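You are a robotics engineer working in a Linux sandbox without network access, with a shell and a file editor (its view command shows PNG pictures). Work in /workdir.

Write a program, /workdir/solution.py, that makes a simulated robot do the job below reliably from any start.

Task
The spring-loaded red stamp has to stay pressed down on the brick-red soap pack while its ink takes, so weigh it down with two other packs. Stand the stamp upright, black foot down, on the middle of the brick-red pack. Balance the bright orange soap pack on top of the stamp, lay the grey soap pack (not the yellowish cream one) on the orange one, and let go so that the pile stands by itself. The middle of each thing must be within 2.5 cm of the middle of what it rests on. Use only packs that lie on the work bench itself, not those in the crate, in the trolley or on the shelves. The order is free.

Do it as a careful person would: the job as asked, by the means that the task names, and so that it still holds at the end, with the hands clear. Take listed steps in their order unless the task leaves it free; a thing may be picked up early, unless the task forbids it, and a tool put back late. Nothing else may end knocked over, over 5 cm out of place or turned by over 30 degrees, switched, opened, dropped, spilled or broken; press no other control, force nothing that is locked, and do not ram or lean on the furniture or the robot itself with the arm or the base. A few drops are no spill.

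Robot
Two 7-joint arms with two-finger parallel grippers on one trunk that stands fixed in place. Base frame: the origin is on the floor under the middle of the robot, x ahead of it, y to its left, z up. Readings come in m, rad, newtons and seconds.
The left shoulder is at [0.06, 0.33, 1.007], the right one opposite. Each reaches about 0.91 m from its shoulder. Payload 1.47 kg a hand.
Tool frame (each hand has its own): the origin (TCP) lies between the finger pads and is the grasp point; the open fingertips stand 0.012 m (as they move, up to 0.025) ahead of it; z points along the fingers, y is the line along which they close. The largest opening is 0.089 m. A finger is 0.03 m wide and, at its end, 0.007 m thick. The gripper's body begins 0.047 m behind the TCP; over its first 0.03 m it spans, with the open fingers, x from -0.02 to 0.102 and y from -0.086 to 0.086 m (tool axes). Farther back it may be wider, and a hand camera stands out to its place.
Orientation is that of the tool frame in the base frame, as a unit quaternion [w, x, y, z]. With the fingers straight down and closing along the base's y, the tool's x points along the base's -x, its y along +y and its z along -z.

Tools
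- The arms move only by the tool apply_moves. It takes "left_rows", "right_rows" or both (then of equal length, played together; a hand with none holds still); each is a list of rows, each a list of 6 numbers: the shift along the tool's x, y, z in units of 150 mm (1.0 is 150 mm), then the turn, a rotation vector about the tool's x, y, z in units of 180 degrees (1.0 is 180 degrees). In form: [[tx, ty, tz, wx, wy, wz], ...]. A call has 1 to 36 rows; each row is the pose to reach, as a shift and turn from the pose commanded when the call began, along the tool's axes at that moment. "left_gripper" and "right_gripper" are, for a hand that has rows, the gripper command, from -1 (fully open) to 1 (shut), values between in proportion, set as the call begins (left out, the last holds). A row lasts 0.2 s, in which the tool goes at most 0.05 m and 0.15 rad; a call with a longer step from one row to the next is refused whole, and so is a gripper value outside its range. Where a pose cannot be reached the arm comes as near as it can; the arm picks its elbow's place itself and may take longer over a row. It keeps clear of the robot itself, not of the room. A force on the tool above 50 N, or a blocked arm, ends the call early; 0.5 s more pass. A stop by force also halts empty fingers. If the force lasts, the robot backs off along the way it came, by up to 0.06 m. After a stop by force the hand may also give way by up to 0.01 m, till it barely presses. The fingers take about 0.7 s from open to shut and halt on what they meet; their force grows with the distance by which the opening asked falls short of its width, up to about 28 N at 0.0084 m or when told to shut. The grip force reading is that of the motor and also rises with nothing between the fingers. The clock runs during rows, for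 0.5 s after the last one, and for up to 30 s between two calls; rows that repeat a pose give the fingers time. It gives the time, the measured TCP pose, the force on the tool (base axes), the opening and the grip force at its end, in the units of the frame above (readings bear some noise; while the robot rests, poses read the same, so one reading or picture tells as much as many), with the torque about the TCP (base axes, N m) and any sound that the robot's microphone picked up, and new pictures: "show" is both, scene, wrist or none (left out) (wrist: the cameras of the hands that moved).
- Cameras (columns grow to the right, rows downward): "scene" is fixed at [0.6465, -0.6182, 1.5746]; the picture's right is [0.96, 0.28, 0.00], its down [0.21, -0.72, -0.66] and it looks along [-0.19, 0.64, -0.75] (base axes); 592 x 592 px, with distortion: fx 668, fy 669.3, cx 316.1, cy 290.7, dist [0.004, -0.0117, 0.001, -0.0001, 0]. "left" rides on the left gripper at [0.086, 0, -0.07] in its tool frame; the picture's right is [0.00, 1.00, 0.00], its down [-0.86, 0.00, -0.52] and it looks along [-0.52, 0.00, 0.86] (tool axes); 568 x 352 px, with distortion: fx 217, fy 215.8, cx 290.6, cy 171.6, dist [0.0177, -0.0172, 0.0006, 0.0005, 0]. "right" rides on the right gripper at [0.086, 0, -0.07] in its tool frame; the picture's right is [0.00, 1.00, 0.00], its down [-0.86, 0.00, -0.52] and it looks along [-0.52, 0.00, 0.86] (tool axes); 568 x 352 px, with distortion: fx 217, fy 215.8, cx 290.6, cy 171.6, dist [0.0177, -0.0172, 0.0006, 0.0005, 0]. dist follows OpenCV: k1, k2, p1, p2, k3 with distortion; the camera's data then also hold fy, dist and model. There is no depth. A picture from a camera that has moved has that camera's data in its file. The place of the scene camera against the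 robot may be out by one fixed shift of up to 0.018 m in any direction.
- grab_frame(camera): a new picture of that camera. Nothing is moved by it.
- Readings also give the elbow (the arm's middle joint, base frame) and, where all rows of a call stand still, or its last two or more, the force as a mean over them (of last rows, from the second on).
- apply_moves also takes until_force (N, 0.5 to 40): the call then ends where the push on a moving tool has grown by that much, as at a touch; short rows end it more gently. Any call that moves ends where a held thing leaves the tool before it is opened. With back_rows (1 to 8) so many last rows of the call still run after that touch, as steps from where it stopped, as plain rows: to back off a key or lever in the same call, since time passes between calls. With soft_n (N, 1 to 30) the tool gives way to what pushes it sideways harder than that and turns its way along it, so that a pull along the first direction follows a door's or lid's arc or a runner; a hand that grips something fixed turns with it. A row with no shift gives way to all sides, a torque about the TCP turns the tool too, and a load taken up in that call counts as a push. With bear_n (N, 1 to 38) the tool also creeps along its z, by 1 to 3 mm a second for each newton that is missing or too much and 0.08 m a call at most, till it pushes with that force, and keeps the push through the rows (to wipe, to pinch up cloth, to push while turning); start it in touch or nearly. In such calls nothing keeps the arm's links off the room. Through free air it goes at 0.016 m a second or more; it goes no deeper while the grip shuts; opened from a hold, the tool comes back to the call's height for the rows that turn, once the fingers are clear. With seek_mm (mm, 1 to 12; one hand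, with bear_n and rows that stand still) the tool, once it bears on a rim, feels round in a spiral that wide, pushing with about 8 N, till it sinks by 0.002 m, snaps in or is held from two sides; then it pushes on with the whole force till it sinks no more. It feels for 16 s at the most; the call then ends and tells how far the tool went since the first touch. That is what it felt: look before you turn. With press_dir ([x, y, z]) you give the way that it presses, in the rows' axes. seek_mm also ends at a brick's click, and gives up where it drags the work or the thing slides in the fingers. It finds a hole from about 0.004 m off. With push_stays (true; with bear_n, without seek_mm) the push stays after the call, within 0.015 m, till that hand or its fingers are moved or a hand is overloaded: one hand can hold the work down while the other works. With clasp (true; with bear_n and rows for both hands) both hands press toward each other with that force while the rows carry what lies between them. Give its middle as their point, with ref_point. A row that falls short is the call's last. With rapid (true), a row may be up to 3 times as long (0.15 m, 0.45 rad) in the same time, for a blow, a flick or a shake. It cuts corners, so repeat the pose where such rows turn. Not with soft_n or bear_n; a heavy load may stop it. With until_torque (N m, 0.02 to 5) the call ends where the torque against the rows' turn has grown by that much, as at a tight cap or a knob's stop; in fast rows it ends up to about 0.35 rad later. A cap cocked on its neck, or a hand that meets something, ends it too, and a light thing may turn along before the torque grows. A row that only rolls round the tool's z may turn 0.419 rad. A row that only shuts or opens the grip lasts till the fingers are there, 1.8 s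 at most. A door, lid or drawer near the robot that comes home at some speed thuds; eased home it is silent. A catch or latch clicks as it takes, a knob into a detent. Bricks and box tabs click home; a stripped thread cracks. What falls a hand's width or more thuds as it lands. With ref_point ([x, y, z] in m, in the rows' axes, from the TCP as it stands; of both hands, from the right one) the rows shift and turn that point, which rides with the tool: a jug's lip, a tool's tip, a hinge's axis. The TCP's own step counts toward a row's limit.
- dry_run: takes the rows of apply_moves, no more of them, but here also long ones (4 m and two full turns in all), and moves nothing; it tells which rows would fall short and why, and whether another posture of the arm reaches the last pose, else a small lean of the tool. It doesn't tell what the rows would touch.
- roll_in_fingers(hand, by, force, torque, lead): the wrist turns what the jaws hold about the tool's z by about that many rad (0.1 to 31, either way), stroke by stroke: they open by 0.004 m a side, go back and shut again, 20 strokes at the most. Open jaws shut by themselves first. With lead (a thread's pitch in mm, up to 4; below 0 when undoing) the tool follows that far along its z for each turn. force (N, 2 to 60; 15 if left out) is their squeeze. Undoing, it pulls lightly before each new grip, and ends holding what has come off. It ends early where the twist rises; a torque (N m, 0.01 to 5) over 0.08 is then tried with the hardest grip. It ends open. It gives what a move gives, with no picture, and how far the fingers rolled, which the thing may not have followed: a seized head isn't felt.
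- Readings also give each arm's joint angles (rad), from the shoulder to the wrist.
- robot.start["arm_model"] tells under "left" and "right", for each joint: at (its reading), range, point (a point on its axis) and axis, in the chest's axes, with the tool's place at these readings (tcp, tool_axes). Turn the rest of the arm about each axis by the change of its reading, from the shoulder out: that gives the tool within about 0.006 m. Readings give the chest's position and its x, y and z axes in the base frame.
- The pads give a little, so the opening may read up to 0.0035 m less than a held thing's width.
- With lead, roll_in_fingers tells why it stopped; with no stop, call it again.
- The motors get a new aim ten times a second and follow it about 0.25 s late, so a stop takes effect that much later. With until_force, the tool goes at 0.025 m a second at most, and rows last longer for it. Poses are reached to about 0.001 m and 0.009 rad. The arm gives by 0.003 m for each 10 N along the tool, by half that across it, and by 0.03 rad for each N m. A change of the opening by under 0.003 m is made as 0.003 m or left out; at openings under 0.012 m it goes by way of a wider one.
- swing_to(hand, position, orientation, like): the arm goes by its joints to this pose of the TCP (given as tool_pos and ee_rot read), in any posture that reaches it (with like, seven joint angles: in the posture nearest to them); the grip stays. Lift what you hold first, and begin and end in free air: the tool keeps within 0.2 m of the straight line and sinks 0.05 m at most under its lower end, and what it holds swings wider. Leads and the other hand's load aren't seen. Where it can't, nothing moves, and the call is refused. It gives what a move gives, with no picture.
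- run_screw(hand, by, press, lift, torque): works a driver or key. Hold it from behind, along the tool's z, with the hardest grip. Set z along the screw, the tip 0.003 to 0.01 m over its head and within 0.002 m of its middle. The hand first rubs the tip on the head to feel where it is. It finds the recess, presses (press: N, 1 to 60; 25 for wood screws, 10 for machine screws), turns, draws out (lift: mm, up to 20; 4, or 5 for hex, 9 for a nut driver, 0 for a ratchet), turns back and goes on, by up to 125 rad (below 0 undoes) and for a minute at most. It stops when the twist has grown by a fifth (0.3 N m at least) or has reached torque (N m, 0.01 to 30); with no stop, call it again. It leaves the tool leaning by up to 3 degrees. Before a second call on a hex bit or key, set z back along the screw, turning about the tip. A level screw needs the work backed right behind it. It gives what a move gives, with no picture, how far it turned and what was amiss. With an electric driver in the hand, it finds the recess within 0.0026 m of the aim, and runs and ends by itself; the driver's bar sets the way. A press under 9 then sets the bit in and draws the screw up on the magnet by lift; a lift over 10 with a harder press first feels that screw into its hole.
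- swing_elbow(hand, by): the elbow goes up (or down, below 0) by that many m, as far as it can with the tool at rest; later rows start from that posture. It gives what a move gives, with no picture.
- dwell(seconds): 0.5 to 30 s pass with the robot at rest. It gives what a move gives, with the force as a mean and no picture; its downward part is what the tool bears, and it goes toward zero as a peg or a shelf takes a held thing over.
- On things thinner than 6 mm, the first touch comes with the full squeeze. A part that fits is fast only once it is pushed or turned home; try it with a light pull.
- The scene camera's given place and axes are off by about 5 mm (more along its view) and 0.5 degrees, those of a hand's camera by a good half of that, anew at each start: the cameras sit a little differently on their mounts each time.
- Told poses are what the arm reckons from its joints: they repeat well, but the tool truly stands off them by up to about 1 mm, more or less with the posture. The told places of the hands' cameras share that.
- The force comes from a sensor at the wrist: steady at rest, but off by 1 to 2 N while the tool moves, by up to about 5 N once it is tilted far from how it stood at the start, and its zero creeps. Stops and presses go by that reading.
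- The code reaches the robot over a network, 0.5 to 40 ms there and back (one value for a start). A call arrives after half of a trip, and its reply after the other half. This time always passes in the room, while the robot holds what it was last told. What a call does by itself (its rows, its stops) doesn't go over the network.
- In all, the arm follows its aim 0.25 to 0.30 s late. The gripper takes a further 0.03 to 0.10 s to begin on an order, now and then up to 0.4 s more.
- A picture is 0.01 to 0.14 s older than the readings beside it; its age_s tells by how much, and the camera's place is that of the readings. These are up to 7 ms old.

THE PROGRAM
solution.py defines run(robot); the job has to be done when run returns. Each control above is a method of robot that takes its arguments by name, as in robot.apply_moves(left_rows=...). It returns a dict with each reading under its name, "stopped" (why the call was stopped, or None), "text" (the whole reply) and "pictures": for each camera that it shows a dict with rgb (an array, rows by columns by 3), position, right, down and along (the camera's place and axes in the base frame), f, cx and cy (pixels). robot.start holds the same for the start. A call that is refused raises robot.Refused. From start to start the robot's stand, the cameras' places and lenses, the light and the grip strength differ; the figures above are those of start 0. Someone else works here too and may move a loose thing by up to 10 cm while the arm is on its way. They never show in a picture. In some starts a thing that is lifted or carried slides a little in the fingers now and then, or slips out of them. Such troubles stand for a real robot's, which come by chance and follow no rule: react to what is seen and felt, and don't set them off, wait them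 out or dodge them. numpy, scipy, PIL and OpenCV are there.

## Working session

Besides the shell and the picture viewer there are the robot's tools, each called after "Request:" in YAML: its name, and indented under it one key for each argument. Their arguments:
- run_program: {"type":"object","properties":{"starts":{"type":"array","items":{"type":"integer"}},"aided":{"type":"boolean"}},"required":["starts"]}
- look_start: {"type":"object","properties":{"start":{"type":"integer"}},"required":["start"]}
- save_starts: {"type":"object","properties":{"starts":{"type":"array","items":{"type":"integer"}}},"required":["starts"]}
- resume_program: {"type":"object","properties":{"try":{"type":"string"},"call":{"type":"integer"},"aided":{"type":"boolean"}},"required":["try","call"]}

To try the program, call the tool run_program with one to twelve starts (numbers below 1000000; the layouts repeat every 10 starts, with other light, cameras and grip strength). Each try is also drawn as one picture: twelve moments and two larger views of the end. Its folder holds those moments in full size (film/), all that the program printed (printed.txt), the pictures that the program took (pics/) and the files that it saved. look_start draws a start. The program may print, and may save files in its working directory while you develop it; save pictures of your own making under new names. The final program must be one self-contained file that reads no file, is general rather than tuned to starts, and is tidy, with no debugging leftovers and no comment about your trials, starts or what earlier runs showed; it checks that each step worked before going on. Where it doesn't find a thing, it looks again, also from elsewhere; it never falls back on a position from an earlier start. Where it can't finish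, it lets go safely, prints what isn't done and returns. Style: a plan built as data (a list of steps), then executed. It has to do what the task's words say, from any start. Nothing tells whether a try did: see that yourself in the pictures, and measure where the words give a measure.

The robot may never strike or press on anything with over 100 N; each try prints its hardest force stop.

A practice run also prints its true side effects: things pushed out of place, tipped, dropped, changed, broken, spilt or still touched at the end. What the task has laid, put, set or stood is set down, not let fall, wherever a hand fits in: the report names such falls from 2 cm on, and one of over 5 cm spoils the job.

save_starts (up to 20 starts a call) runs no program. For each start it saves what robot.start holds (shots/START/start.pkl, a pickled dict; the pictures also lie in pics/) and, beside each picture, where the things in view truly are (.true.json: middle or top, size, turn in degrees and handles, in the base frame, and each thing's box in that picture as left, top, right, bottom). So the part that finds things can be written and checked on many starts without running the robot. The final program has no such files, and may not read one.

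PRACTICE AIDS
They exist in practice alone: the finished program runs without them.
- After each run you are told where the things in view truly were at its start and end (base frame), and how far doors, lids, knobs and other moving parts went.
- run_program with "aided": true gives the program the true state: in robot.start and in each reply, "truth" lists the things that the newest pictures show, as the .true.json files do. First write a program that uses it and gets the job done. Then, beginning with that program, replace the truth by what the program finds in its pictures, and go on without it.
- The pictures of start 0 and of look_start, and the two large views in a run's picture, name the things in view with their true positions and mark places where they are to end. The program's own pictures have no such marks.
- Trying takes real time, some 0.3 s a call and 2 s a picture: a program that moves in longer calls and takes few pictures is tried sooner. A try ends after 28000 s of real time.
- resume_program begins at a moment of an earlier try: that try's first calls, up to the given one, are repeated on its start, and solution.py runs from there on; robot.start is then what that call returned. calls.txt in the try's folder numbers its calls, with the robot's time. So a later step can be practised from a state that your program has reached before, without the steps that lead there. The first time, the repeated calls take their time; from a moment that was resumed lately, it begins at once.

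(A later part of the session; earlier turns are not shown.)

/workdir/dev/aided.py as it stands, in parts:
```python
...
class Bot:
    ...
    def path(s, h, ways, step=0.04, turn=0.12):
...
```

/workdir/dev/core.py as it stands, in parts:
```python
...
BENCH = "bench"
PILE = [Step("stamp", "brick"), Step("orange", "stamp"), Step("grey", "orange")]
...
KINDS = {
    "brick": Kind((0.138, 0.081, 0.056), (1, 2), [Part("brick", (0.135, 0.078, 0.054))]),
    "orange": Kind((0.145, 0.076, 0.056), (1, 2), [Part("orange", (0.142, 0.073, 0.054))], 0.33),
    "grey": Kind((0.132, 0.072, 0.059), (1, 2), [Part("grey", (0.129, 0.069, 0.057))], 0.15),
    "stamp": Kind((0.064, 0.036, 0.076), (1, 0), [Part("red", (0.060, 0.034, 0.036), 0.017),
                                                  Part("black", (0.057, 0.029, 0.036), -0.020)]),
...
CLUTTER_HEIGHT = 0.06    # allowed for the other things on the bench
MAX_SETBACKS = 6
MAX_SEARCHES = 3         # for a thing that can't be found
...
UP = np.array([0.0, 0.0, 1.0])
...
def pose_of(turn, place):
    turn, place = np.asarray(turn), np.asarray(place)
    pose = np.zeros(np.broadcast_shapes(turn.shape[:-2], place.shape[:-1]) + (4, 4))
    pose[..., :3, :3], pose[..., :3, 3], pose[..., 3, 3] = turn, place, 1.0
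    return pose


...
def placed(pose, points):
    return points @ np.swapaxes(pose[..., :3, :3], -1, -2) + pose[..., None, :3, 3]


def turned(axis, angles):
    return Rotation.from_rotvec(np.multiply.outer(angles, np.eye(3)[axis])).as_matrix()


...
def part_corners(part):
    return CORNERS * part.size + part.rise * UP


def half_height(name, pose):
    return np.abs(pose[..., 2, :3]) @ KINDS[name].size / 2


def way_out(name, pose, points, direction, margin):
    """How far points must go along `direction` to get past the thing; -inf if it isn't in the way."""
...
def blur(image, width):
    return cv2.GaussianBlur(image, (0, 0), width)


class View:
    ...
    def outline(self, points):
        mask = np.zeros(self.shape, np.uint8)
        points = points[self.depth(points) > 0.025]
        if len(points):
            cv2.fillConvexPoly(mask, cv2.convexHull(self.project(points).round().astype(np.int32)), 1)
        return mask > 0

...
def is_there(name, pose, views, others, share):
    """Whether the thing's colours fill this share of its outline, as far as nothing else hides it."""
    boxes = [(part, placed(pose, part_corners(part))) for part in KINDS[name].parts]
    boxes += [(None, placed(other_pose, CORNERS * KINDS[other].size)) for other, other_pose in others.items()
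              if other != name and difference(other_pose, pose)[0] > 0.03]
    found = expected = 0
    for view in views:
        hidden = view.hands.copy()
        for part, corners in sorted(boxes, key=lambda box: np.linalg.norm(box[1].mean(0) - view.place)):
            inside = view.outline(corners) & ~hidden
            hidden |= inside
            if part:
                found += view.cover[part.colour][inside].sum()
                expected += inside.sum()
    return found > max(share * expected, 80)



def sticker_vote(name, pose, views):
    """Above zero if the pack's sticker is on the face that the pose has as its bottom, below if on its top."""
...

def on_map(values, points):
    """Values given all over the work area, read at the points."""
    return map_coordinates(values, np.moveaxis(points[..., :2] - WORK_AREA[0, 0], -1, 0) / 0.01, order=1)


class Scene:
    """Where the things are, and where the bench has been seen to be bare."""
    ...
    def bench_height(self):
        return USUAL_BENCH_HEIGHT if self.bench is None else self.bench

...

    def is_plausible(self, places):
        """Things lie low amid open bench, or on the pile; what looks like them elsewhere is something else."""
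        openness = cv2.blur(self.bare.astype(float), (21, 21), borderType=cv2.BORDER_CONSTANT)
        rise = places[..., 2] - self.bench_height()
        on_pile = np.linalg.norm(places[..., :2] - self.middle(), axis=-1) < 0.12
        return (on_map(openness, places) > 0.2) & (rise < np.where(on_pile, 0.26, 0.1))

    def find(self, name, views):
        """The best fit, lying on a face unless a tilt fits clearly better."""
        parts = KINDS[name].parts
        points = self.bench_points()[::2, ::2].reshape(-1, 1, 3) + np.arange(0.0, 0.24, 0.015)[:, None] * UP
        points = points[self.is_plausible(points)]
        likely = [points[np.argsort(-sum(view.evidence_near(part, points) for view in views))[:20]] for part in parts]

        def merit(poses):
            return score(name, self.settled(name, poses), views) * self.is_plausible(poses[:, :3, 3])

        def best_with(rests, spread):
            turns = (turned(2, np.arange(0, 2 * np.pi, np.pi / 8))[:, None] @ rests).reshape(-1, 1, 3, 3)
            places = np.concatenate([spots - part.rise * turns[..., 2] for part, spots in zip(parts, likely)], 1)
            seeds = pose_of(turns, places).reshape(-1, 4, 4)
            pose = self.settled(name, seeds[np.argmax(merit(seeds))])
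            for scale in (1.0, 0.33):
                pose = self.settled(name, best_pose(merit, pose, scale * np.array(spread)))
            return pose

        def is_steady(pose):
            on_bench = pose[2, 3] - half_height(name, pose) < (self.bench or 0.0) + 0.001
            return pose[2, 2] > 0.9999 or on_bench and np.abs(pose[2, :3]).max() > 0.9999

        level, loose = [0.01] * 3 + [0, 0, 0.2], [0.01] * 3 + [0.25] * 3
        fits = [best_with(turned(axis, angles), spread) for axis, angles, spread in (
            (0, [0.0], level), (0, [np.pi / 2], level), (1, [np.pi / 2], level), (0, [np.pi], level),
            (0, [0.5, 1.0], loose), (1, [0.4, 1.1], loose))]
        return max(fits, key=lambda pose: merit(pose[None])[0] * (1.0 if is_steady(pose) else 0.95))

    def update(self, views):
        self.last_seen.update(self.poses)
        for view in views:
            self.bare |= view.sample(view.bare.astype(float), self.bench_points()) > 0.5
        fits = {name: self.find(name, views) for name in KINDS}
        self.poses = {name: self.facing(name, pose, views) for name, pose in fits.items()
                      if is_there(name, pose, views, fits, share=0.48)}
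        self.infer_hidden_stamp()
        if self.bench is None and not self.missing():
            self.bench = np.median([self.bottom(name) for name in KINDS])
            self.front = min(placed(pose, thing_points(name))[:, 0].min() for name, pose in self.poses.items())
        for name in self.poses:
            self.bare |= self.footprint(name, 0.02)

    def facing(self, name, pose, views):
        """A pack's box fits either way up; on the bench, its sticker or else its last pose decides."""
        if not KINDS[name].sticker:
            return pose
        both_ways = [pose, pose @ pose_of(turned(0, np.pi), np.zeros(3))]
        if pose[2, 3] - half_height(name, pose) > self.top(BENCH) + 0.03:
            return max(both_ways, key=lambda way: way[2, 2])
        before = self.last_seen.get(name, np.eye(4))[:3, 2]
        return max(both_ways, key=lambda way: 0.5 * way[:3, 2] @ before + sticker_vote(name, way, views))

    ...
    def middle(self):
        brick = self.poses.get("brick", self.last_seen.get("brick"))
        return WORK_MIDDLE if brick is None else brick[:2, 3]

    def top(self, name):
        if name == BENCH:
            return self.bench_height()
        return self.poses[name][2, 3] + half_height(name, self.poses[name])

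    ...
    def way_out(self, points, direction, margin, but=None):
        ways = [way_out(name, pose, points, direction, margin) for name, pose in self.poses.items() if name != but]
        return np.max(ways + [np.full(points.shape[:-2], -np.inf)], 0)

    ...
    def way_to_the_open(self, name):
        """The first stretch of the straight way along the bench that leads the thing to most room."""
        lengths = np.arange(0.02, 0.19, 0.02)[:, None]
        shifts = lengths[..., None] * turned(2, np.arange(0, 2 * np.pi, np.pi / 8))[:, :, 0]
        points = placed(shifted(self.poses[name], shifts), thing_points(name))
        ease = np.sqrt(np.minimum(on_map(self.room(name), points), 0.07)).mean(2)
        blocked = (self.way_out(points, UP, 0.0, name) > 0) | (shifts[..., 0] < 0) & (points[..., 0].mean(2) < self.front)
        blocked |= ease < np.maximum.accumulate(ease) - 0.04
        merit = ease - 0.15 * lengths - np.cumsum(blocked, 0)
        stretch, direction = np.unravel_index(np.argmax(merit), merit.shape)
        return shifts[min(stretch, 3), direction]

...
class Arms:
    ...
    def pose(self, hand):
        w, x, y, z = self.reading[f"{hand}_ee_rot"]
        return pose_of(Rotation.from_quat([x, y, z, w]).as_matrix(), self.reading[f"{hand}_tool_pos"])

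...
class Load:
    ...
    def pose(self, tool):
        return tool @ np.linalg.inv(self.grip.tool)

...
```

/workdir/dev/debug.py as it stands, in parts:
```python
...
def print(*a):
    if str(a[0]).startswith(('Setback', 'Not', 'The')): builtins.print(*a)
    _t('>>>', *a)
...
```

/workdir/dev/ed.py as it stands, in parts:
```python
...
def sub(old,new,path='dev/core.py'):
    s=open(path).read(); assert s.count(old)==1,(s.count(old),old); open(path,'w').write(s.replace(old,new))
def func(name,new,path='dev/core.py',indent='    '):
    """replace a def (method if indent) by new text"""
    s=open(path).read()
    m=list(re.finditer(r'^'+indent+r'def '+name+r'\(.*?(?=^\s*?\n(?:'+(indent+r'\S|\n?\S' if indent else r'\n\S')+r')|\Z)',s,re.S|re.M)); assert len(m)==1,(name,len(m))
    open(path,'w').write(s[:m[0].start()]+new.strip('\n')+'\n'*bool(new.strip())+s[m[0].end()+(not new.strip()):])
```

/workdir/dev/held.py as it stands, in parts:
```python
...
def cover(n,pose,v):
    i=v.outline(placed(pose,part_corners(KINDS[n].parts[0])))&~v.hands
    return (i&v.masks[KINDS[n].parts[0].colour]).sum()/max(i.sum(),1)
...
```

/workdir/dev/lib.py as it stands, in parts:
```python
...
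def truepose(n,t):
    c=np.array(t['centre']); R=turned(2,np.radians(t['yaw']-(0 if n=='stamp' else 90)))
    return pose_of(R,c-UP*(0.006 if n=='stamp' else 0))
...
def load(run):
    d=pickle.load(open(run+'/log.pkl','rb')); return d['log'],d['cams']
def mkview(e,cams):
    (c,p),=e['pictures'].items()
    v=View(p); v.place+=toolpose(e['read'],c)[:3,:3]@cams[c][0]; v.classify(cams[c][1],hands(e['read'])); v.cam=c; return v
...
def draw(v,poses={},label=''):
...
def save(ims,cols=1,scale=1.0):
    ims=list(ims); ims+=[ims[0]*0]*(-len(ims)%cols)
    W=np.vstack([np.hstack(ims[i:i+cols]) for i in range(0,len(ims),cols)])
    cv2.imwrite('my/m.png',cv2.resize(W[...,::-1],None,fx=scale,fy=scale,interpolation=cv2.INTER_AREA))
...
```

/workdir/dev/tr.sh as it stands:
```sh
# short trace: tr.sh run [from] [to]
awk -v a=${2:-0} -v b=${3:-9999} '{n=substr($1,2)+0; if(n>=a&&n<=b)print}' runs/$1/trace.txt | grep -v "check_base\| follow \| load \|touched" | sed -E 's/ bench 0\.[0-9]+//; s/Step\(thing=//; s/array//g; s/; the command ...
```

```bash
cd /workdir; sed -n 780,1110p dev/core.py; cat dev/evalsurv.py; cat dev/ed.py
```

```text
        pose = refine(self.name, self.pose(tool), [view], [0.006, 0, 0.006, 0, 0, 0], tool[:3, :3])
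        self.grip = self.grip._replace(tool=np.linalg.inv(pose) @ tool)
        part = KINDS[self.name].parts[0]
        half = np.array(part.size) / 2
        points = box_points(-half, half, pitch=0.003)
        eye = (view.place - pose[:3, 3]) @ pose[:3, :3] - part.rise * UP
        points = points[(np.isclose(np.abs(points), half) & (np.sign(points) * eye > half)).any(1)] + part.rise * UP
        self.marks = points[view.sample(1.0 - view.hands, placed(pose, points)) > 0.9]
        self.looks = self.looks_at(view, view.patterns(), pose)
        self.full_score = max(score(self.name, pose[None], [view])[0], 1.0)

    def follow(self, view, tool):
        """Follow a slide between the fingers, by the thing's outline and by its pattern."""
        patterns = view.patterns()

        def merit(poses):
            likeness = self.looks_at(view, patterns, poses) @ self.looks
            return score(self.name, poses, [view]) / self.full_score + 0.2 * likeness

        def improved(pose, spread):
            return best_pose(merit, pose, np.array([1, 0, 1, 0, 10, 0]) * spread, tool[:3, :3])

        fits = np.array([improved(start, 0.002) for start in (self.pose(tool), improved(self.pose(tool), 0.012))])
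        self.grip = self.grip._replace(tool=np.linalg.inv(fits[np.argmax(merit(fits))]) @ tool)


class Worker:
    def __init__(self, robot):
        self.arms = Arms(robot)
        self.scene = Scene()
        self.cameras = {}
        self.load = None
        self.setbacks = 0

    # Looking

    def view(self, hand):
        view, tool = View(self.arms.picture(hand)), self.arms.pose(hand)
        if hand not in self.cameras:
            ahead = self.scene.bench_points()[WORK_AREA[..., 0] > 0.55]
            self.cameras[hand] = view.mount_error(tool, self.arms.opening(hand)), view.bench_colour(ahead)
        mount_error, bench_colour = self.cameras[hand]
        view.place += tool[:3, :3] @ mount_error
        view.classify(bench_colour, [(self.arms.pose(each), self.arms.opening(each)) for each in SIDES])
        return view

    def views(self, hands=SIDES):
        return [self.view(hand) for hand in hands]

    def stand_by(self, hand, height, target, *busy):
        """Wait beside the pile and the `busy` poses, `height` above the bench, looking at `target`."""
        side, (x, y) = SIDES[hand], self.scene.middle()
        aside = max([0.15] + [side * place + 0.29 for place in (y, *[pose[1, 3] for pose in busy])])
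        place = np.array([np.clip(x - 0.18, 0.40, 0.50), side * min(aside, 0.62), self.scene.top(BENCH) + height])
        sight = target - place - 0.11 * UP
        lean = np.arctan2(np.hypot(*sight[:2]), -sight[2]) + CAMERA_TILT - 0.25
        self.travel(hand, pose_of(tool_turn(np.arctan2(sight[1], sight[0]), 0.0, min(lean, 1.4)), place))
        if self.arms.opening(hand) < FULL_OPENING - 0.003:
            self.arms.set_fingers(hand, FULL_OPENING)

    def stand_back(self, hand):
        target = np.r_[self.scene.middle() + [0, 0.12 * SIDES[hand]], self.scene.top(BENCH) + 0.15]
        self.stand_by(hand, 0.30, target)

    def hover(self, hand, place, height):
        """Bring the camera straight above the place, or as near to that as the arm reaches."""
        for back in np.arange(0.0, 0.3, 0.03):
            tool = pose_of(tool_turn(0.0, 0.0, CAMERA_TILT + 2 * back), place + [-0.05 - back, 0, height])
            if spare_reach(hand, tool) > 0.02:
                break
        self.travel(hand, tool)

    def survey(self, thorough):
        """Find everything; look from above as well if asked to, or if something is missing or astray."""
        for hand in sorted(SIDES, key=lambda hand: SIDES[hand] * self.arms.pose(hand)[1, 3]):
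            self.stand_back(hand)
        views = self.views()
        self.scene.update(views)
        thorough = thorough or self.scene.strays()
        for ahead, aside in ((0.0, 0.12), (0.0, 0.38), (0.12, 0.22)):
            if not thorough and not self.scene.missing():
                return
            for hand, side in SIDES.items():
                self.hover(hand, np.r_[self.scene.middle() + [ahead, side * aside], self.scene.top(BENCH)], 0.30)
                views.append(self.view(hand))
                self.stand_back(hand)
            self.scene.update(views)
            thorough = False

    def inspect(self, hand, name):
        """Take a close look at a thing from above."""
        self.hover(hand, np.r_[self.scene.poses[name][:2, 3], self.scene.top(name)], 0.12)
        self.follow(name, [hand])

    def follow(self, name, hands):
        """Update where a thing is, looking till it lies still."""
        planned = self.scene.poses[name]
        for _ in range(4):
            views, last = self.views(hands), self.scene.poses[name]
            pose = track(name, last, views)
            if difference(pose, planned)[0] > 0.02 or not is_there(name, pose, views, self.scene.poses, share=0.3):
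                break
            self.scene.poses[name] = pose
            distance, angle = difference(pose, last)
            if distance < 0.004 and angle < 0.08:
                return
            self.arms.call("dwell", seconds=0.5)
        raise Setback(f"{TITLES[name]} has moved")

    def check_base(self, step, view):
        """Make sure that the pile has stayed where it was inspected."""
        poses = self.scene.poses
        if (difference(track("brick", poses["brick"], [view]), poses["brick"])[0] > 0.012
                or not is_there(step.base, poses[step.base], [view], poses, share=0.55)):
            raise Setback(f"{TITLES[step.base]} has moved")

    def check_load(self):
        """Make sure that the thing is still held, and see how it sits in the fingers."""
        load = self.load
        if not self.is_holding():
            raise Setback(f"{TITLES[load.name]} is not in the fingers")
        view, tool = self.view(load.hand), self.arms.pose(load.hand)
        if load.marks is None:
            load.memorise(view, tool)
        else:
            load.follow(view, tool)
        if not is_there(load.name, load.pose(tool), [view], {}, share=0.25):
            raise Setback(f"can't see how {TITLES[load.name]} sits in the fingers")
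        self.scene.poses[load.name] = load.pose(tool)

    def is_holding(self):
        return self.load is not None and abs(self.arms.opening(self.load.hand) - self.load.grip.width) < 0.007

    # Moving

    def safe_height(self, hand, target):
        """The lowest TCP height at which the hand and its load clear everything on the way."""
        points, carried = hand_points(self.arms.opening(hand)), None
        if self.load and self.load.hand == hand:
            carried = self.load.name
            points = np.r_[points, placed(np.linalg.inv(self.load.grip.tool), thing_points(carried))]
        start = self.arms.pose(hand)
        path = np.r_[start[None], between(hand, start, target)]
        points = placed(path, points)
        over_things = self.scene.way_out(points, UP, 0.015, carried) - 0.015
        over_clutter = self.scene.top(BENCH) + CLUTTER_HEIGHT - points[..., 2].min(1)
        return np.max(path[:, 2, 3] + np.maximum(over_things, over_clutter)) + CLEARANCE

    def rise(self, hand, height):
        tool = self.arms.pose(hand)
        if height > tool[2, 3] + 0.004:
            self.arms.go(hand, shifted(tool, (height - tool[2, 3]) * UP), pace=0.02)

    def travel(self, hand, target):
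        """Up, across and down to the pose."""
        distance, angle = difference(self.arms.pose(hand), target)
        if distance < 0.015 and angle < 0.05:
            return
        height = self.safe_height(hand, target)
        self.rise(hand, height)
        if height > target[2, 3] + 0.004:
            self.arms.go(hand, shifted(target, (height - target[2, 3]) * UP))
        self.arms.go(hand, target)

    # Picking up and setting down

    def pick(self, hand, name, grip):
        def tool(height):
            at_grip = self.scene.poses[name] @ grip.tool
            return shifted(at_grip, height * approach(at_grip))

        self.inspect(hand, name)
        self.arms.set_fingers(hand, grip.opening)
        self.travel(hand, tool(grip.depth + 0.038))
        self.follow(name, SIDES)
        self.arms.go(hand, tool(grip.depth + 0.038))
        self.arms.go(hand, tool(0.0), pace=0.005, until_force=5)
        empty = self.arms.upward_force(hand)
        self.load = Load(hand, name, grip)
        self.arms.set_fingers(hand, 0.0)
        self.check_load()
        self.arms.go(hand, shifted(self.arms.pose(hand), 0.02 * UP), pace=0.005)
        self.rise(hand, self.safe_height(hand, self.arms.pose(hand)))
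        self.load.weight = empty - self.arms.upward_force(hand)

    def put(self, step):
        load, hand = self.load, self.load.hand
        self.rise(hand, self.safe_height(hand, self.arms.pose(hand)))
        self.check_load()
        goal = best_goal(self.scene, hand, load.name, load.grip, *self.scene.goals(step))
        if goal is None:
            raise Setback(f"no way to set {TITLES[load.name]} down as it is held")
        self.travel(hand, shifted(goal @ load.grip.tool, CLEARANCE * UP))
        for _ in range(4):
            self.line_up(step, goal)
            self.touch_down()
            self.check_load()
            if step.base == BENCH or np.linalg.norm((self.scene.poses[load.name] - goal)[:2, 3]) < 0.005:
                return self.release()
            self.arms.go(hand, shifted(self.arms.pose(hand), 0.025 * UP), pace=0.005)
        raise Setback(f"can't centre {TITLES[load.name]}")

    def line_up(self, step, goal):
        """Bring the load to just above its goal, making up for any slide in the fingers."""
        load, hand = self.load, self.load.hand
        for _ in range(6):
            self.check_load()
            if step.base != BENCH:
                self.check_base(step, self.view(OTHER[hand]))
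            target = shifted(goal @ load.grip.tool, 0.012 * UP)
            if not self.scene.has_room(target, hand_points(load.grip.width), load.name):
                raise Setback(f"no room to set {TITLES[load.name]} down as it is held")
            distance, angle = difference(self.arms.pose(hand), target)
            if distance < 0.003 and angle < 0.06:
                return
            self.rise(hand, target[2, 3])
            self.arms.go(hand, target, pace=0.008)

    def touch_down(self):
        """Lower the load until what is under it bears its weight."""
        hand = self.load.hand
        borne = self.arms.upward_force(hand) + max(self.load.weight - 0.3, 0.8)
        self.arms.move(hand, shifted(self.arms.pose(hand), -0.03 * UP), pace=0.002, until_force=2.0)
        for _ in range(16):
            lacking = borne - self.arms.upward_force(hand)
            if not self.is_holding():
                raise Setback(f"{TITLES[self.load.name]} is not in the fingers")
            if lacking <= 0:
                return
            self.arms.move(hand, shifted(self.arms.pose(hand), -(0.002 if lacking > 0.7 else 0.001) * UP))
        raise Setback(f"felt nothing under {TITLES[self.load.name]}")

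    def release(self):
        load, self.load = self.load, None
        self.arms.set_fingers(load.hand, load.grip.opening)
        tool = self.arms.pose(load.hand)
        self.arms.go(load.hand, shifted(tool, 0.06 * approach(tool)), pace=0.008)

    def drag(self, name):
        """Slide a thing that can't be gripped toward the open bench, with shut fingers on its top."""
        shift = self.scene.way_to_the_open(name)
        ways = ways_to_drag(self.scene, name, shift)
        if not ways:
            raise Setback(f"no way to take {TITLES[name]}")
        hand, tool = ways[0]
        self.stand_by(OTHER[hand], 0.25, tool[:3, 3], tool)
        self.inspect(hand, name)
        self.arms.set_fingers(hand, 0.0)
        self.travel(hand, shifted(tool, 0.02 * UP))
        if not self.arms.move(hand, shifted(tool, -0.02 * UP), pace=0.003, until_force=3):
            raise Setback(f"felt nothing of {TITLES[name]}")
        for way in (0.0, 1.0):
            self.arms.move(hand, shifted(self.arms.pose(hand), way * shift), pace=0.004,
                           bear_n=8, press_dir=(-UP @ tool[:3, :3]).tolist())
        self.rise(hand, self.arms.pose(hand)[2, 3] + 0.04)

    # Steps

    def choose(self, step):
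        """A hand and a grip for the step, or None; the other hand takes its place to watch."""
        variety = 0.05 * min(self.setbacks, 10)
        for hand, grip, goal in itertools.islice(ways_to_do(self.scene, step, variety), 12):
            start, end = self.scene.poses[step.thing] @ grip.tool, goal @ grip.tool
            self.stand_by(OTHER[hand], 0.25, goal[:3, 3], start, end)
            if self.arms.can_reach(hand, shifted(start, 0.12 * UP), start, shifted(end, 0.08 * UP), end):
                return hand, grip
        return None

    def execute(self, step):
        """Make the step hold. A thing that is crowded or has toppled takes more than one move."""
        print(f"Setting {TITLES[step.thing]} on {TITLES[step.base]}.")
        for _ in range(4):
            if {step.thing, step.base} & set(self.scene.missing()):
                raise Setback("can't find " + " and ".join(TITLES[name] for name in self.scene.missing()))
            way = self.choose(step)
            if way is None:
                self.drag(step.thing)
            else:
                if step.base != BENCH:
                    self.inspect(way[0], step.base)
                self.pick(way[0], step.thing, way[1])
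                self.put(step)
            self.survey(thorough=step.base == BENCH)
            if self.scene.holds(step):
                return
            if build_plan(self.scene)[0] != step:
                break
        raise Setback(f"{TITLES[step.thing]} isn't standing on {TITLES[step.base]}")

    def let_go(self):
        """Leave both hands empty, setting down whatever is still held."""
        if self.is_holding():
            try:
                self.put(Step(self.load.name, BENCH))
            except Setback:
                if self.is_holding():
                    hand = self.load.hand
                    self.arms.move(hand, shifted(self.arms.pose(hand), -0.25 * UP), pace=0.005, until_force=4)
        if self.load:
            self.release()


def run(robot):
    worker = Worker(robot)
    scene, searches = worker.scene, 0
    while True:
        try:
            worker.let_go()
            worker.survey(thorough=worker.setbacks > 0)
            searches = searches + 1 if scene.missing() else 0
            if worker.setbacks >= MAX_SETBACKS or searches >= MAX_SEARCHES:
                break
            for step in build_plan(scene):
                worker.execute(step)
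            if not scene.unfinished():
                break
            raise Setback("the pile is out of true")
        except Setback as setback:
            print(f"Setback: {setback}.")
            worker.setbacks += 1
            if worker.setbacks > MAX_SETBACKS + 2:
                break
    for step in scene.unfinished():
        print(f"Not done: {TITLES[step.thing]} is not on {TITLES[step.base]}.")
    if not scene.unfinished():
        print("The pile stands.")
"""re-run every logged survey with the present core; print the bad ones"""
import sys; sys.path.insert(0,'dev')
from lib import *
tot=bad=0
for r in sys.argv[1:]:
    log,cams=load('runs/'+r); groups=[]
    for i,e in enumerate(log):
        if 'survey' not in e['tag']: continue
        nxt=log[i+1] if i+1<len(log) else None
        starts_new=nxt is not None and nxt['n']==e['n']+1 and 'survey' in nxt['tag']
        if starts_new: groups.append([])
        if groups: groups[-1].append(e)
    s=Scene(); s.bench=0.85 if r[:3] in ('014',) else None
    for g in groups:
        vs=[mkview(e,cams) for e in g]
        for k in range(2,len(g)+1,2):
            s.update(vs[:k]); tr={}
            for e in g[:k]: tr.update(e['truth'])
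            out=[]
            for n in KINDS:
                t=tr[n]
                if n not in s.poses: out.append(f'{n} MISSING/{t["tilt"]}'); continue
                p=s.poses[n]; d=(p[:3,3]+(0.006*p[:3,2] if n=='stamp' else 0)-t['centre'])*1000; tilt=np.degrees(np.arccos(np.clip(p[2,2],-1,1)))
                if np.abs(d).max()>8 or abs(tilt-t['tilt'])>8: out.append(f'{n} {d} tilt {tilt:.0f}/{t["tilt"]} z {t["centre"][2]}')
            tot+=1; bad+=bool(out)
            if out: print(r,g[k-1]['n'],k,' | '.join(out),flush=True)
print(bad,'of',tot)
import sys,re
def sub(old,new,path='dev/core.py'):
    s=open(path).read(); assert s.count(old)==1,(s.count(old),old); open(path,'w').write(s.replace(old,new))
def func(name,new,path='dev/core.py',indent='    '):
    """replace a def (method if indent) by new text"""
    s=open(path).read()
    m=list(re.finditer(r'^'+indent+r'def '+name+r'\(.*?(?=^\s*?\n(?:'+(indent+r'\S|\n?\S' if indent else r'\n\S')+r')|\Z)',s,re.S|re.M)); assert len(m)==1,(name,len(m))
    open(path,'w').write(s[:m[0].start()]+new.strip('\n')+'\n'*bool(new.strip())+s[m[0].end()+(not new.strip()):])
```

```bash
cd /workdir; cat > /tmp/e.py <<'EOF'
import sys; sys.path.insert(0,'dev')
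from ed import *
sub('''        if not KINDS[name].sticker:
            return pose
        both_ways = [pose, pose @ pose_of(turned(0, np.pi), np.zeros(3))]
        if pose[2, 3] - half_height(name, pose) > self.top(BENCH) + 0.03:
''','''        if len(KINDS[name].parts) > 1:
            return pose
        both_ways = [pose, pose @ pose_of(turned(0, np.pi), np.zeros(3))]
        if not KINDS[name].sticker or pose[2, 3] - half_height(name, pose) > self.top(BENCH) + 0.03:
''')
sub('''max(share * expected, 80)



def''','''max(share * expected, 80)


def''')
EOF
python3 /tmp/e.py; export OMP_NUM_THREADS=1; nproc; ls runs; (timeout 560 python3 dev/evalsurv.py 027_start11 027_start13 027_start14 015_start5 > /tmp/a.txt 2>&1 & timeout 560 python3 dev/evalsurv.py 015_start0 016_start12 027_start15 016_start8 016_start11 > /tmp/b.txt 2>&1; wait); cat /tmp/a.txt /tmp/b.txt
```

```text
1
003_start0
004_start1
004_start10
004_start2
004_start3
004_start4
004_start5
004_start6
004_start7
004_start8
004_start9
005_start1
005_start10
005_start3
005_start4
005_start5
005_start8
007_start0
008_start0
008_start1
008_start2
008_start3
008_start4
008_start5
008_start6
008_start7
008_start8
008_start9
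009_start1
010_start1
011_start0
011_start1
011_start3
012_start0
012_start2
012_start4
012_start5
013_start1
013_start3
013_start6
013_start7
014_start1
015_start0
015_start2
015_start4
015_start5
016_start11
016_start12
016_start8
016_start9
017_start9
018_start9
019_start9
020_start9
021_start9
022_start9
023_start9
024_start9
025_start9
026_start9
027_start11
027_start13
027_start14
027_start15
027_start11 154 2 brick [ 0.6  8.1 20. ] tilt 17/0 z 0.878
027_start11 159 4 stamp MISSING/180
027_start11 189 2 brick [ 0.1  7.1 21.6] tilt 19/0 z 0.878
027_start11 247 2 brick [ 0.5  4.3 19.1] tilt 16/0 z 0.878
027_start11 276 2 brick [ 0.6  6.5 22.7] tilt 20/0 z 0.878
027_start13 251 2 grey [11.  -1.5  3.2] tilt 0/0 z 1.055
027_start14 102 2 stamp [-0.7 -1.7 10.1] tilt 80/90 z 0.868
027_start14 194 2 stamp [ 88.5 386.4 220. ] tilt 26/0 z 0.894
027_start14 333 2 grey [10.7  0.9  1.3] tilt 0/0 z 1.055
015_start5 235 2 grey [18.6  4.2 -1.7] tilt 0/180 z 1.055
015_start5 240 4 grey [ 1.1  0.9 -5.5] tilt 0/180 z 1.055
11 of 59
027_start15 74 2 orange [ 1.7  3.9 16.5] tilt 15/180 z 0.878
027_start15 261 2 grey [10.6 -0.5  1.8] tilt 0/0 z 1.055
016_start8 68 2 stamp [-4.   0.9 12.2] tilt 100/90 z 0.868
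016_start8 99 2 stamp [-4.6  1.1 12.1] tilt 102/90 z 0.868
016_start8 199 2 stamp [ 92.9 375.3 223.7] tilt 0/0 z 0.894
016_start8 336 2 stamp [ 4.6 -1.7  8.4] tilt 0/0 z 0.938
6 of 76
```

```bash
cd /workdir; cat dev/lib.py dev/crops.py; bash dev/tr.sh 027_start14 186 204; bash dev/tr.sh 016_start8 192 208
```

```text
import sys, pickle, glob, time, numpy as np, cv2
sys.path.insert(0,'dev')
from core import *
import core
np.set_printoptions(precision=1,suppress=True,linewidth=180)
def toolpose(r,h):
    q=r[h+'_ee_rot']; return pose_of(Rotation.from_quat([*q[1:],q[0]]).as_matrix(),r[h+'_tool_pos'])
def truepose(n,t):
    c=np.array(t['centre']); R=turned(2,np.radians(t['yaw']-(0 if n=='stamp' else 90)))
    return pose_of(R,c-UP*(0.006 if n=='stamp' else 0))
def hands(r): return [(toolpose(r,h),r[h+'_gripper_width']) for h in('left','right')]
def err(a,b,axes=np.eye(3)):
    return np.r_[axes.T@(a[:3,3]-b[:3,3])*1000,np.degrees(axes.T@Rotation.from_matrix(a[:3,:3]@b[:3,:3].T).as_rotvec())]
def load(run):
    d=pickle.load(open(run+'/log.pkl','rb')); return d['log'],d['cams']
def mkview(e,cams):
    (c,p),=e['pictures'].items()
    v=View(p); v.place+=toolpose(e['read'],c)[:3,:3]@cams[c][0]; v.classify(cams[c][1],hands(e['read'])); v.cam=c; return v
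COL={'red':(255,0,0),'brick':(170,80,40),'orange':(255,190,0),'grey':(90,140,255),'black':(0,0,0)}
def draw(v,poses={},label=''):
    im=v.rgb.astype(np.uint8).copy(); m=np.full_like(im,128)
    w=np.diff(np.diff(v.sums['red'],axis=0),axis=1); m[w<-.5]=220; m[v.bare]=255; m[v.hands]=(0,110,0)
    for c in('grey','orange'): m[np.abs(np.diff(np.diff(v.sums[c],axis=0),axis=1)-.3)<.01]=(255,130,255)
    for c,k in list(v.cover.items())[::-1]: k=k>.9; m[k&(m[...,1]!=130)|k&(c!='black')]=COL[c]
    for x in(im,m):
        for n,pose in poses.items():
            for part in KINDS[n].parts:
                c=(v.project(placed(pose,part_corners(part)))*16).astype(np.int32)
                cv2.polylines(x,[cv2.convexHull(c)],True,(0,255,255),1,cv2.LINE_AA,4)
    cv2.putText(im,label,(3,14),0,0.5,(255,255,0),1)
    return np.hstack([im,m])
def save(ims,cols=1,scale=1.0):
    ims=list(ims); ims+=[ims[0]*0]*(-len(ims)%cols)
    W=np.vstack([np.hstack(ims[i:i+cols]) for i in range(0,len(ims),cols)])
    cv2.imwrite('my/m.png',cv2.resize(W[...,::-1],None,fx=scale,fy=scale,interpolation=cv2.INTER_AREA))
if __name__=='__main__':
    log,cams=load(sys.argv[1]); ns=[int(x) for x in sys.argv[2].split(',')]
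    es=[min(log,key=lambda e:abs(e['n']-n)) for n in ns]
    nxt=lambda e: next((x for x in log if x['n']>e['n']+(1 if 'survey' in e['tag'] or 'line_up' in e['tag'] else 0)),e)
    save([draw(mkview(e,cams),nxt(e)['poses'] if len(sys.argv)>5 else {},f"{e['n']} {e['tag']}") for e in es],int(sys.argv[3]),float(sys.argv[4]))
"""crops.py run:name:n1,n2.. ...  crops round the true place with masks"""
import sys; sys.path.insert(0,'dev')
from lib import *
ims=[]
for a in sys.argv[1:]:
    r,name,ns=a.split(':'); log,cams=load('runs/'+r)
    for n in ns.split(','):
        e=min(log,key=lambda e:abs(e['n']-int(n))); v=mkview(e,cams)
        c=v.project(np.array(e['truth'][name]['centre'])); d=draw(v); W=v.shape[1]
        size=int(np.clip(217*0.2/v.depth(np.array(e['truth'][name]['centre'])),60,300))
        im=np.hstack([cv2.resize(cv2.getRectSubPix(np.ascontiguousarray(x),(size,size),tuple(map(float,c))),(170,170),interpolation=cv2.INTER_CUBIC) for x in (d[:,:W],d[:,W:])])
        cv2.putText(im,f"{e['n']}{v.cam[0]}",(3,14),0,0.5,(255,255,0),1); ims.append(im)
save(ims,4)
[186 305s] stopped let_go stopped in row 9 (right hand): the force on the tool changed by as much as was asked
[194 316s] survey 2 2.5s brick d[ 6.1 -0.1 -1.4] yaw 1 tilt 0/0 | orange d[ 6.1 -1.3 -1.4] yaw 2 tilt 0/0 | grey ok | stamp ok strays []
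[200 330s] survey 4 4.0s brick ok | orange ok | grey ok | stamp ok strays []
[200 330s] >>> Setting the stamp on the brick-red pack.
[202 336s] choose 0.1s 'stamp', base='brick') ('right', ([ 0.4, 0. , 20.6]), ([37. , 57. , 16.2]))
[199 322s] survey 2 1.6s brick ok | orange ok | grey ok | stamp ok strays []
[205 335s] survey 4 3.8s brick ok | orange ok | grey ok | stamp ok strays []
[205 335s] >>> Setting the stamp on the brick-red pack.
[207 340s] choose 0.1s 'stamp', base='brick') ('right', ([-2.1, 0. , 20.6]), ([37. , 57. , 16.2]))
```

```bash
cd /workdir; cat > /tmp/t.py <<'EOF'
import sys; sys.path.insert(0,'dev')
from lib import *
ims=[]
for r,n in (('027_start14',194),('016_start8',199)):
    log,cams=load('runs/'+r)
    es=[e for e in log if e['n'] in (n-1,n)]
    s=Scene(); s.bench=0.85
    s.last_seen['brick']=truepose('brick',es[0]['truth']['brick'])
    vs=[mkview(e,cams) for e in es]
    s.update(vs)
    print(r,{k:p[:3,3]*1000 for k,p in s.poses.items()},[e['truth'].get('stamp',{}).get('centre') for e in es])
    for v in vs: ims.append(draw(v,s.poses,r))
save(ims,1,0.9)
EOF
python3 /tmp/t.py
```

```text
027_start14 {'brick': array([576. ,   0.9, 878. ]), 'orange': array([ 575.6, -201.1,  878.8]), 'grey': array([592.5, 303. , 879.5]), 'stamp': array([ 655.6,   45.8, 1110. ])} [[0.57, -0.339, 0.894], [0.57, -0.339, 0.894]]
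016_start8 {'brick': array([573.2, -50. , 878. ]), 'orange': array([ 574.8, -251. ,  878. ]), 'grey': array([590.1, 252.4, 879.5]), 'stamp': array([ 572.4, -386.8,  888. ])} [[0.571, -0.389, 0.894], [0.571, -0.389, 0.894]]
```

View /workdir/my/m.png

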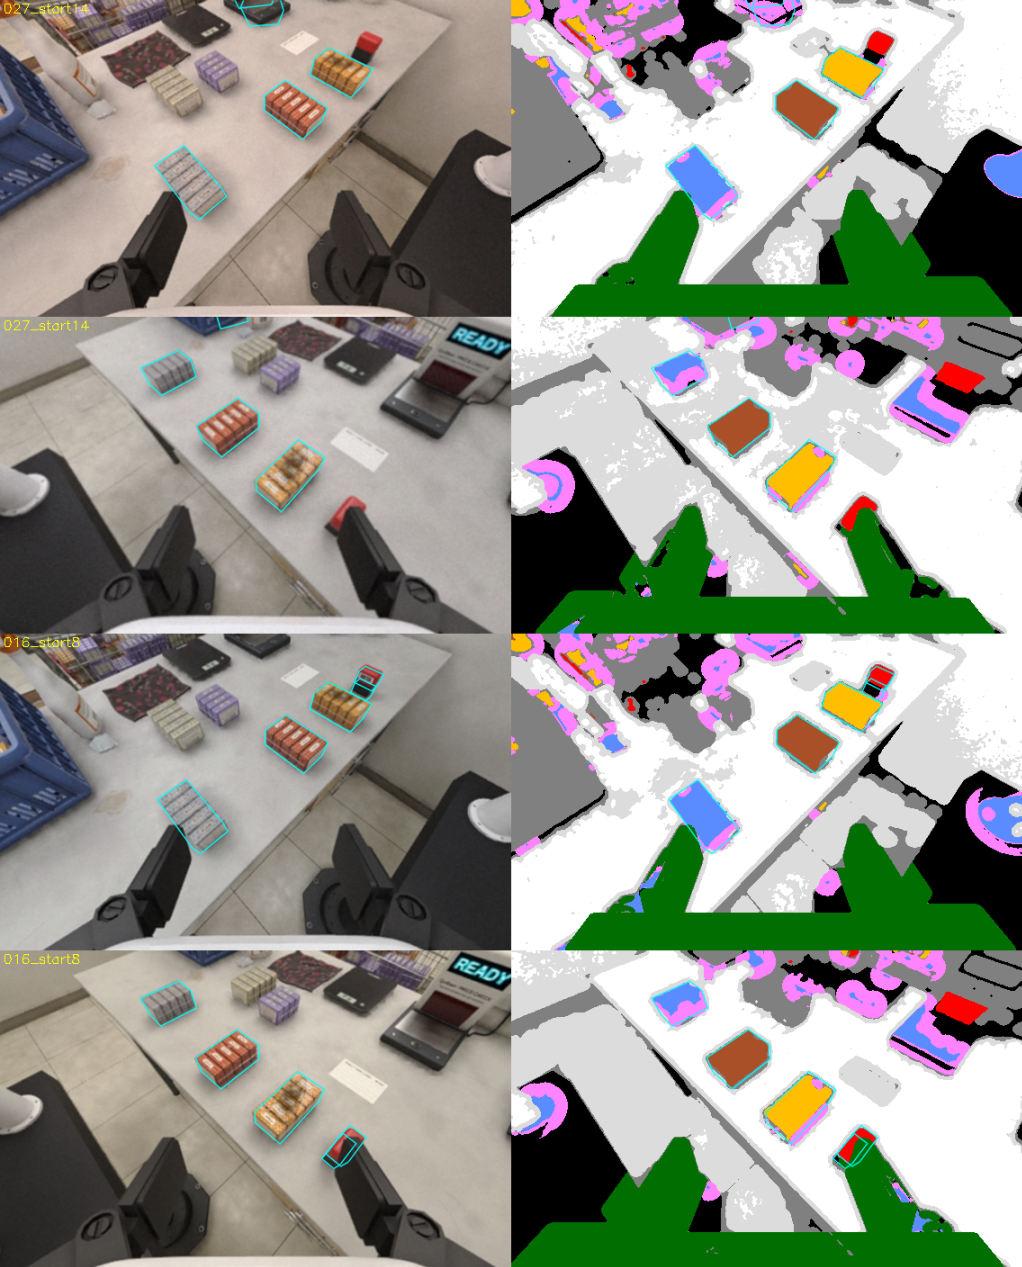

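```bash
cd /workdir; cat > /tmp/e.py <<'EOF'
import sys; sys.path.insert(0,'dev')
from ed import *
func('is_plausible','''
    def is_plausible(self, name, places):
        """Things lie low amid open bench, or in the pile; what looks like them elsewhere is something else."""
        openness = cv2.blur(self.bare.astype(float), (21, 21), borderType=cv2.BORDER_CONSTANT)
        near_pile = np.linalg.norm(places[..., :2] - self.middle(), axis=-1) < 0.12
        ceiling = self.bench_height() + np.maximum(near_pile * height_in_pile(name), 0.1)
        return (on_map(openness, places) > 0.2) & (places[..., 2] < ceiling)
''')
sub('self.is_plausible(points)','self.is_plausible(name, points)')
sub('self.is_plausible(poses[:, :3, 3])','self.is_plausible(name, poses[:, :3, 3])')
sub('''def on_map(values, points):''','''def height_in_pile(name):
    """How high the thing's top stands above the bench in the finished pile."""
    return KINDS[name].size[2] + sum(height_in_pile(step.base) for step in PILE if step.thing == name)


def on_map(values, points):''')
sub('''        fits = [best_with(turned(axis, angles), spread) for axis, angles, spread in (
            (0, [0.0], level), (0, [np.pi / 2], level), (1, [np.pi / 2], level), (0, [np.pi], level),
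            (0, [0.5, 1.0], loose), (1, [0.4, 1.1], loose))]
''','''        rests = [(0, [0.0], level)]
        if any(step.thing == name for step in PILE):
            rests += [(0, [np.pi / 2], level), (1, [np.pi / 2], level), (0, [np.pi], level),
                      (0, [0.5, 1.0], loose), (1, [0.4, 1.1], loose)]
        fits = [best_with(turned(axis, angles), spread) for axis, angles, spread in rests]
''')
sub('''        def best_with(rests, spread):
            turns = (turned(2, np.arange(0, 2 * np.pi, np.pi / 8))[:, None] @ rests).reshape(-1, 1, 3, 3)''','''        def best_with(tilts, spread):
            turns = (turned(2, np.arange(0, 2 * np.pi, np.pi / 8))[:, None] @ tilts).reshape(-1, 1, 3, 3)''')
sub('''        """The best fit, lying on a face unless a tilt fits clearly better."""''','''        """The best fit. What gets carried may have toppled, but is taken to lie on a face if that fits about as well."""''')
sub('''    found = expected = 0
    for view in views:''','''    found, expected = dict.fromkeys(KINDS[name].parts, 0), 0
    for view in views:''')
sub('''                found += view.cover''','''                found[part] += view.cover''')
sub('''    return found > max(share * expected, 80)''','''    return sum(found.values()) > max(share * expected, 80) and min(found.values()) > 10''')
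sub('''        if not KINDS[name].sticker or pose[2, 3]''','''        if pose[2, 3]''')
sub('''        if len(KINDS[name].parts) > 1:
            return pose''','''        if not KINDS[name].sticker:
            return pose''')
EOF
python3 /tmp/e.py; grep -n "min(found" dev/core.py
```

```text
392:    return sum(found.values()) > max(share * expected, 80) and min(found.values()) > 10
```

```bash
cd /workdir; cat > /tmp/e.py <<'EOF'
import sys; sys.path.insert(0,'dev')
from ed import *
sub('''    found, expected = dict.fromkeys(KINDS[name].parts, 0), 0
''','''    found = expected = 0
''')
sub('''                found[part] += view.cover''','''                found += view.cover''')
sub('''    return sum(found.values()) > max(share * expected, 80) and min(found.values()) > 10''','''    return found > max(share * expected, 80)


def shows_its_colour(name, pose, views):
    """Whether any of the thing's main colour is in sight; black alone doesn't make a stamp."""
    part = KINDS[name].parts[0]
    return sum(view.cover[part.colour][view.outline(placed(pose, part_corners(part)))].sum() for view in views) > 20''')
sub('''if is_there(name, pose, views, fits, share=0.48)}''','''if shows_its_colour(name, pose, views) and is_there(name, pose, views, fits, share=0.48)}''')
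EOF
python3 /tmp/e.py; export OMP_NUM_THREADS=1;  timeout 570 python3 dev/evalsurv.py 027_start11 027_start14 016_start8 027_start15 016_start11 2>&1
```

```text
027_start11 159 4 stamp MISSING/180
027_start14 102 2 stamp [-0.7 -1.7 10.1] tilt 80/90 z 0.868
027_start14 333 2 grey [10.5  0.9  1.3] tilt 0/0 z 1.055
016_start8 68 2 stamp [-4.   0.8 12.2] tilt 100/90 z 0.868
016_start8 99 2 stamp [-4.6  1.1 12.1] tilt 102/90 z 0.868
016_start8 336 2 stamp [ 4.7 -1.7  8.3] tilt 0/0 z 0.938
027_start15 74 2 orange [ 1.7  4.  16.5] tilt 15/180 z 0.878
027_start15 261 2 grey [10.6 -0.5  1.8] tilt 0/0 z 1.055
8 of 92
```

```bash
cd /workdir; sed -i 's/^MAX_SETBACKS = 6/MAX_SETBACKS = 25/' dev/core.py; awk 'length>120{print FILENAME": "FNR": "length}' dev/core.py; python3 -m pyflakes dev/core.py 2>&1 | head; cat dev/build.sh; cat dev/debug.py; cat dev/tr.sh; cat dev/mkinject.py
```

```text
dev/core.py: 467: 121
dev/core.py: 596: 122
python3.13: No module named pyflakes
cd /workdir; cat dev/core.py dev/debug.py "$@" > solution.py; python3 -c "import ast;ast.parse(open('solution.py').read())"


# =========================== development wrapper (not part of the final program)
import pickle, sys, time, traceback, builtins
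np.set_printoptions(precision=1, suppress=True, linewidth=200)
_NAMES = {'self-inking stamp': 'stamp', 'turmeric soap pack': 'brick', 'sticky herbal soap pack': 'orange', 'dusty rose soap pack': 'grey'}
_f = open('trace.txt', 'w'); _log = []; _truth = {}; _W = []; _n = [0]
def _t(*a):
    builtins.print(f"[{_n[0]} {_W[0].arms.reading['clock'] if _W else 0:.0f}s]", *a, file=_f, flush=True)
def print(*a):
    if str(a[0]).startswith(('Setback', 'Not', 'The')): builtins.print(*a)
    _t('>>>', *a)
def _stack():
    return '/'.join(f.name for f in traceback.extract_stack() if hasattr(Worker, f.name) and f.name not in ('execute', 'view', 'views'))
def _err(n, pose):
    if n not in _truth: return ''
    t = _truth[n]; c = np.array(t['centre']); p = pose[:3, 3] + (0.006 * pose[:3, 2] if n == 'stamp' else 0)
    yaw = np.degrees(wrapped(yaw_of(pose) - np.radians(t['yaw'] - (0 if n == 'stamp' else 90)), np.pi))
    return f"{n} d{(p - c) * 1000} yaw {yaw:.0f} tilt {np.degrees(np.arccos(np.clip(pose[2, 2], -1, 1))):.0f}/{t['tilt']}"
_call = Arms.call
def _call2(self, control, **kw):
    r = _call(self, control, **kw)
    _n[0] += 1
    held = _W[0].load.name if _W[0].load else None
    for t in r.get('truth') or []:
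        n = _NAMES.get(t['name'])
        if n:
            if n in _truth and n != held and np.linalg.norm(np.subtract(t['centre'], _truth[n]['centre'])) > 0.004:
                _t('  TRUE', n, _truth[n]['centre'], '->', t['centre'], t['yaw'], t['tilt'])
            _truth[n] = t
    if r.get('stopped') and not 'touch_down' in _stack(): _t('  stopped', _stack(), r['stopped'])
    if control == 'dry_run' and 'every row' not in r['text']: _t('  dry', r['text'][:200])
    if 'sound' in r.get('text', ''): _t('  SOUND', [l for l in r['text'].split('\n') if 'sound' in l])
    if control == 'grab_frame':
        _log.append(dict(n=_n[0], tag=_stack(), held=held, pictures=r['pictures'], truth=dict(_truth), poses=dict(_W[0].scene.poses),
                         read={k: v for k, v in self.reading.items() if k not in ('pictures', 'truth', 'text')}))
    return r
Arms.call = _call2
def _after(cls, name, report):
    f = getattr(cls, name)
    def g(self, *a, **k):
        t = time.process_time(); r = f(self, *a, **k); report(self, r, time.process_time() - t, *a); return r
    setattr(cls, name, g)
_after(Scene, 'update', lambda s, r, t, v: _t(f'survey {len(v)} {t:.1f}s bench {s.bench}', ' | '.join(_err(n, p) or f'{n} {p[:3,3]*1000} {p[2,2]:.2f}' for n, p in s.poses.items()), 'MISSING' * bool(s.missing()), s.missing() or '', 'strays', s.strays()))
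_after(Worker, 'follow', lambda s, r, t, n, v: _t(f' follow {_stack()}', _err(n, s.scene.poses[n])))
_track = track
def track(name, pose, views):
    r = _track(name, pose, views)
    d, a = difference(r, pose)
    if 'check_base' in _stack() or d > 0.004 or a > 0.08: _t(f'   track {_stack()} {name} {d*1000:.1f} {np.degrees(a):.0f}')
    return r
_after(Worker, 'drag', lambda s, r, t, n: _t('dragged', n))
_after(Load, '__init__', lambda s, r, t, h, n, g: setattr(s, 'first', g.tool))
def _slide(s):
    d = np.linalg.inv(s.load.first) @ s.load.grip.tool; d = np.linalg.inv(d)
    g = s.load.first; m = (np.linalg.inv(s.load.grip.tool) - np.linalg.inv(g))[:3, 3] * 1000
    return f"slide {m} {np.degrees(Rotation.from_matrix(d[:3,:3]).as_rotvec()[1]):.0f}"
_after(Worker, 'check_load', lambda s, r, t: _t(f' load {_stack()} {t:.1f}s', _slide(s), _err(s.load.name, s.scene.poses[s.load.name]), 'w', s.arms.opening(s.load.hand)))
_after(Worker, 'choose', lambda s, r, t, step: _t(f'choose {t:.1f}s', step, r and (r[0], np.degrees(tool_angles(r[0], s.scene.poses[step.thing] @ r[1].tool)), np.array(r[1][1:4]) * 1000)))
_after(Worker, 'line_up', lambda s, r, t, step, g: step.base == BENCH and _t(' goal', g[:3, 3] * 1000, 'up', g[2, :3]))
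_after(Worker, 'touch_down', lambda s, r, t: _t(' touched', s.load.weight, s.arms.reading[s.load.hand + '_ft_force'], np.degrees(tool_angles(s.load.hand, s.arms.pose(s.load.hand)))))
_after(Worker, '__init__', lambda s, r, t, robot: _W.append(s))
_run = run
def run(robot):
    try:
        _run(robot)
    finally:
        _t('END', {n: (t['centre'], t['tilt']) for n, t in _truth.items()})
        pickle.dump(dict(log=_log, cams=_W[0].cameras), open('log.pkl', 'wb'))
# short trace: tr.sh run [from] [to]
awk -v a=${2:-0} -v b=${3:-9999} '{n=substr($1,2)+0; if(n>=a&&n<=b)print}' runs/$1/trace.txt | grep -v "check_base\| follow \| load \|touched" | sed -E 's/ bench 0\.[0-9]+//; s/Step\(thing=//; s/array//g; s/; the commanded pose.*//; s/ +/ /g; s/(brick|orange|grey|stamp) d\[ ?-?[0-4]\.[0-9]? +-?[0-4]\.[0-9]? +-?[0-5]\.[0-9]? ?\] yaw -?[0-4] tilt 0\/0/\1 ok/g' | cut -c1-230
"""usage: mkinject.py start:kind:thing:args ...  -> builds solution.py with dev-only fault injection"""
import sys,pickle,subprocess
cases={}
for a in sys.argv[1:]:
    s,*rest=a.split(':'); d=pickle.load(open(f'shots/{s}/start.pkl','rb'))
    cases[round(float(d['pictures']['scene']['f']),3)]=rest
open('/tmp/inject.py','w').write('''
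_CASES = %r
_case = []
_put = Worker.put
def _put2(self, step):
    if _case and _case[0] == 'drop' and _case[1] == step.thing:
        off = np.r_[[float(x) / 1000 for x in _case[2].split(',')], 0]
        load, hand = self.load, self.load.hand
        self.rise(hand, self.safe_height(hand, self.arms.pose(hand)))
        goal = best_goal(self.scene, hand, load.name, load.grip, *self.scene.goals(step))
        self.travel(hand, shifted(goal @ load.grip.tool, CLEARANCE * UP + off))
        _t('INJECT drop'); _case.clear()
        self.arms.set_fingers(hand, FULL_OPENING)
        raise Setback('injected drop')
    return _put(self, step)
Worker.put = _put2
_survey = Worker.survey
def _survey2(self, thorough):
    _survey(self, thorough or _case[:1] == ['flip'])
    if _case and _case[0] == 'flip':
        n = _case[1]; ax, ang = _case[2].split(','); _case.clear()
        true = self.scene.poses[n]; rel = pose_of(turned(int(ax), np.radians(float(ang))), np.zeros(3))
        self.scene.poses[n] = true @ rel
        _t('INJECT flip')
        step = Step(n, BENCH)
        for _ in range(2):
            hand, grip = self.choose(step); self.pick(hand, n, grip); self.put(step)
            held = self.scene.poses[n]
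            _survey(self, True)
            seen = self.scene.poses[n]
            self.scene.poses[n] = seen if seen[:3, 2] @ held[:3, 2] > 0 else seen @ rel
        _survey(self, True)
Worker.survey = _survey2
_run2 = run
def run(robot):
    _case.extend(_CASES.get(round(float(robot.start['pictures']['scene']['f']), 3), []))
    _run2(robot)
''' % cases)
subprocess.run('bash dev/build.sh /tmp/inject.py',shell=True)
```

```bash
cd /workdir; cat > /tmp/e.py <<'EOF'
import sys; sys.path.insert(0,'dev')
from ed import *
sub('''        """The best fit. What gets carried may have toppled, but is taken to lie on a face if that fits about as well."""''','''        """The best fit. What gets carried may have toppled; it lies on a face unless a tilt fits clearly better."""''')
sub('''        blocked = (self.way_out(points, UP, 0.0, name) > 0) | (shifts[..., 0] < 0) & (points[..., 0].mean(2) < self.front)
''','''        blocked = self.way_out(points, UP, 0.0, name) > 0
        blocked |= (shifts[..., 0] < 0) & (points[..., 0].mean(2) < self.front)
''')
EOF
python3 /tmp/e.py; awk 'length>120{print FILENAME": "FNR": "length}' dev/core.py; cp dev/core.py dev/core_v4.py; bash dev/build.sh
```

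```text
(no output)
```

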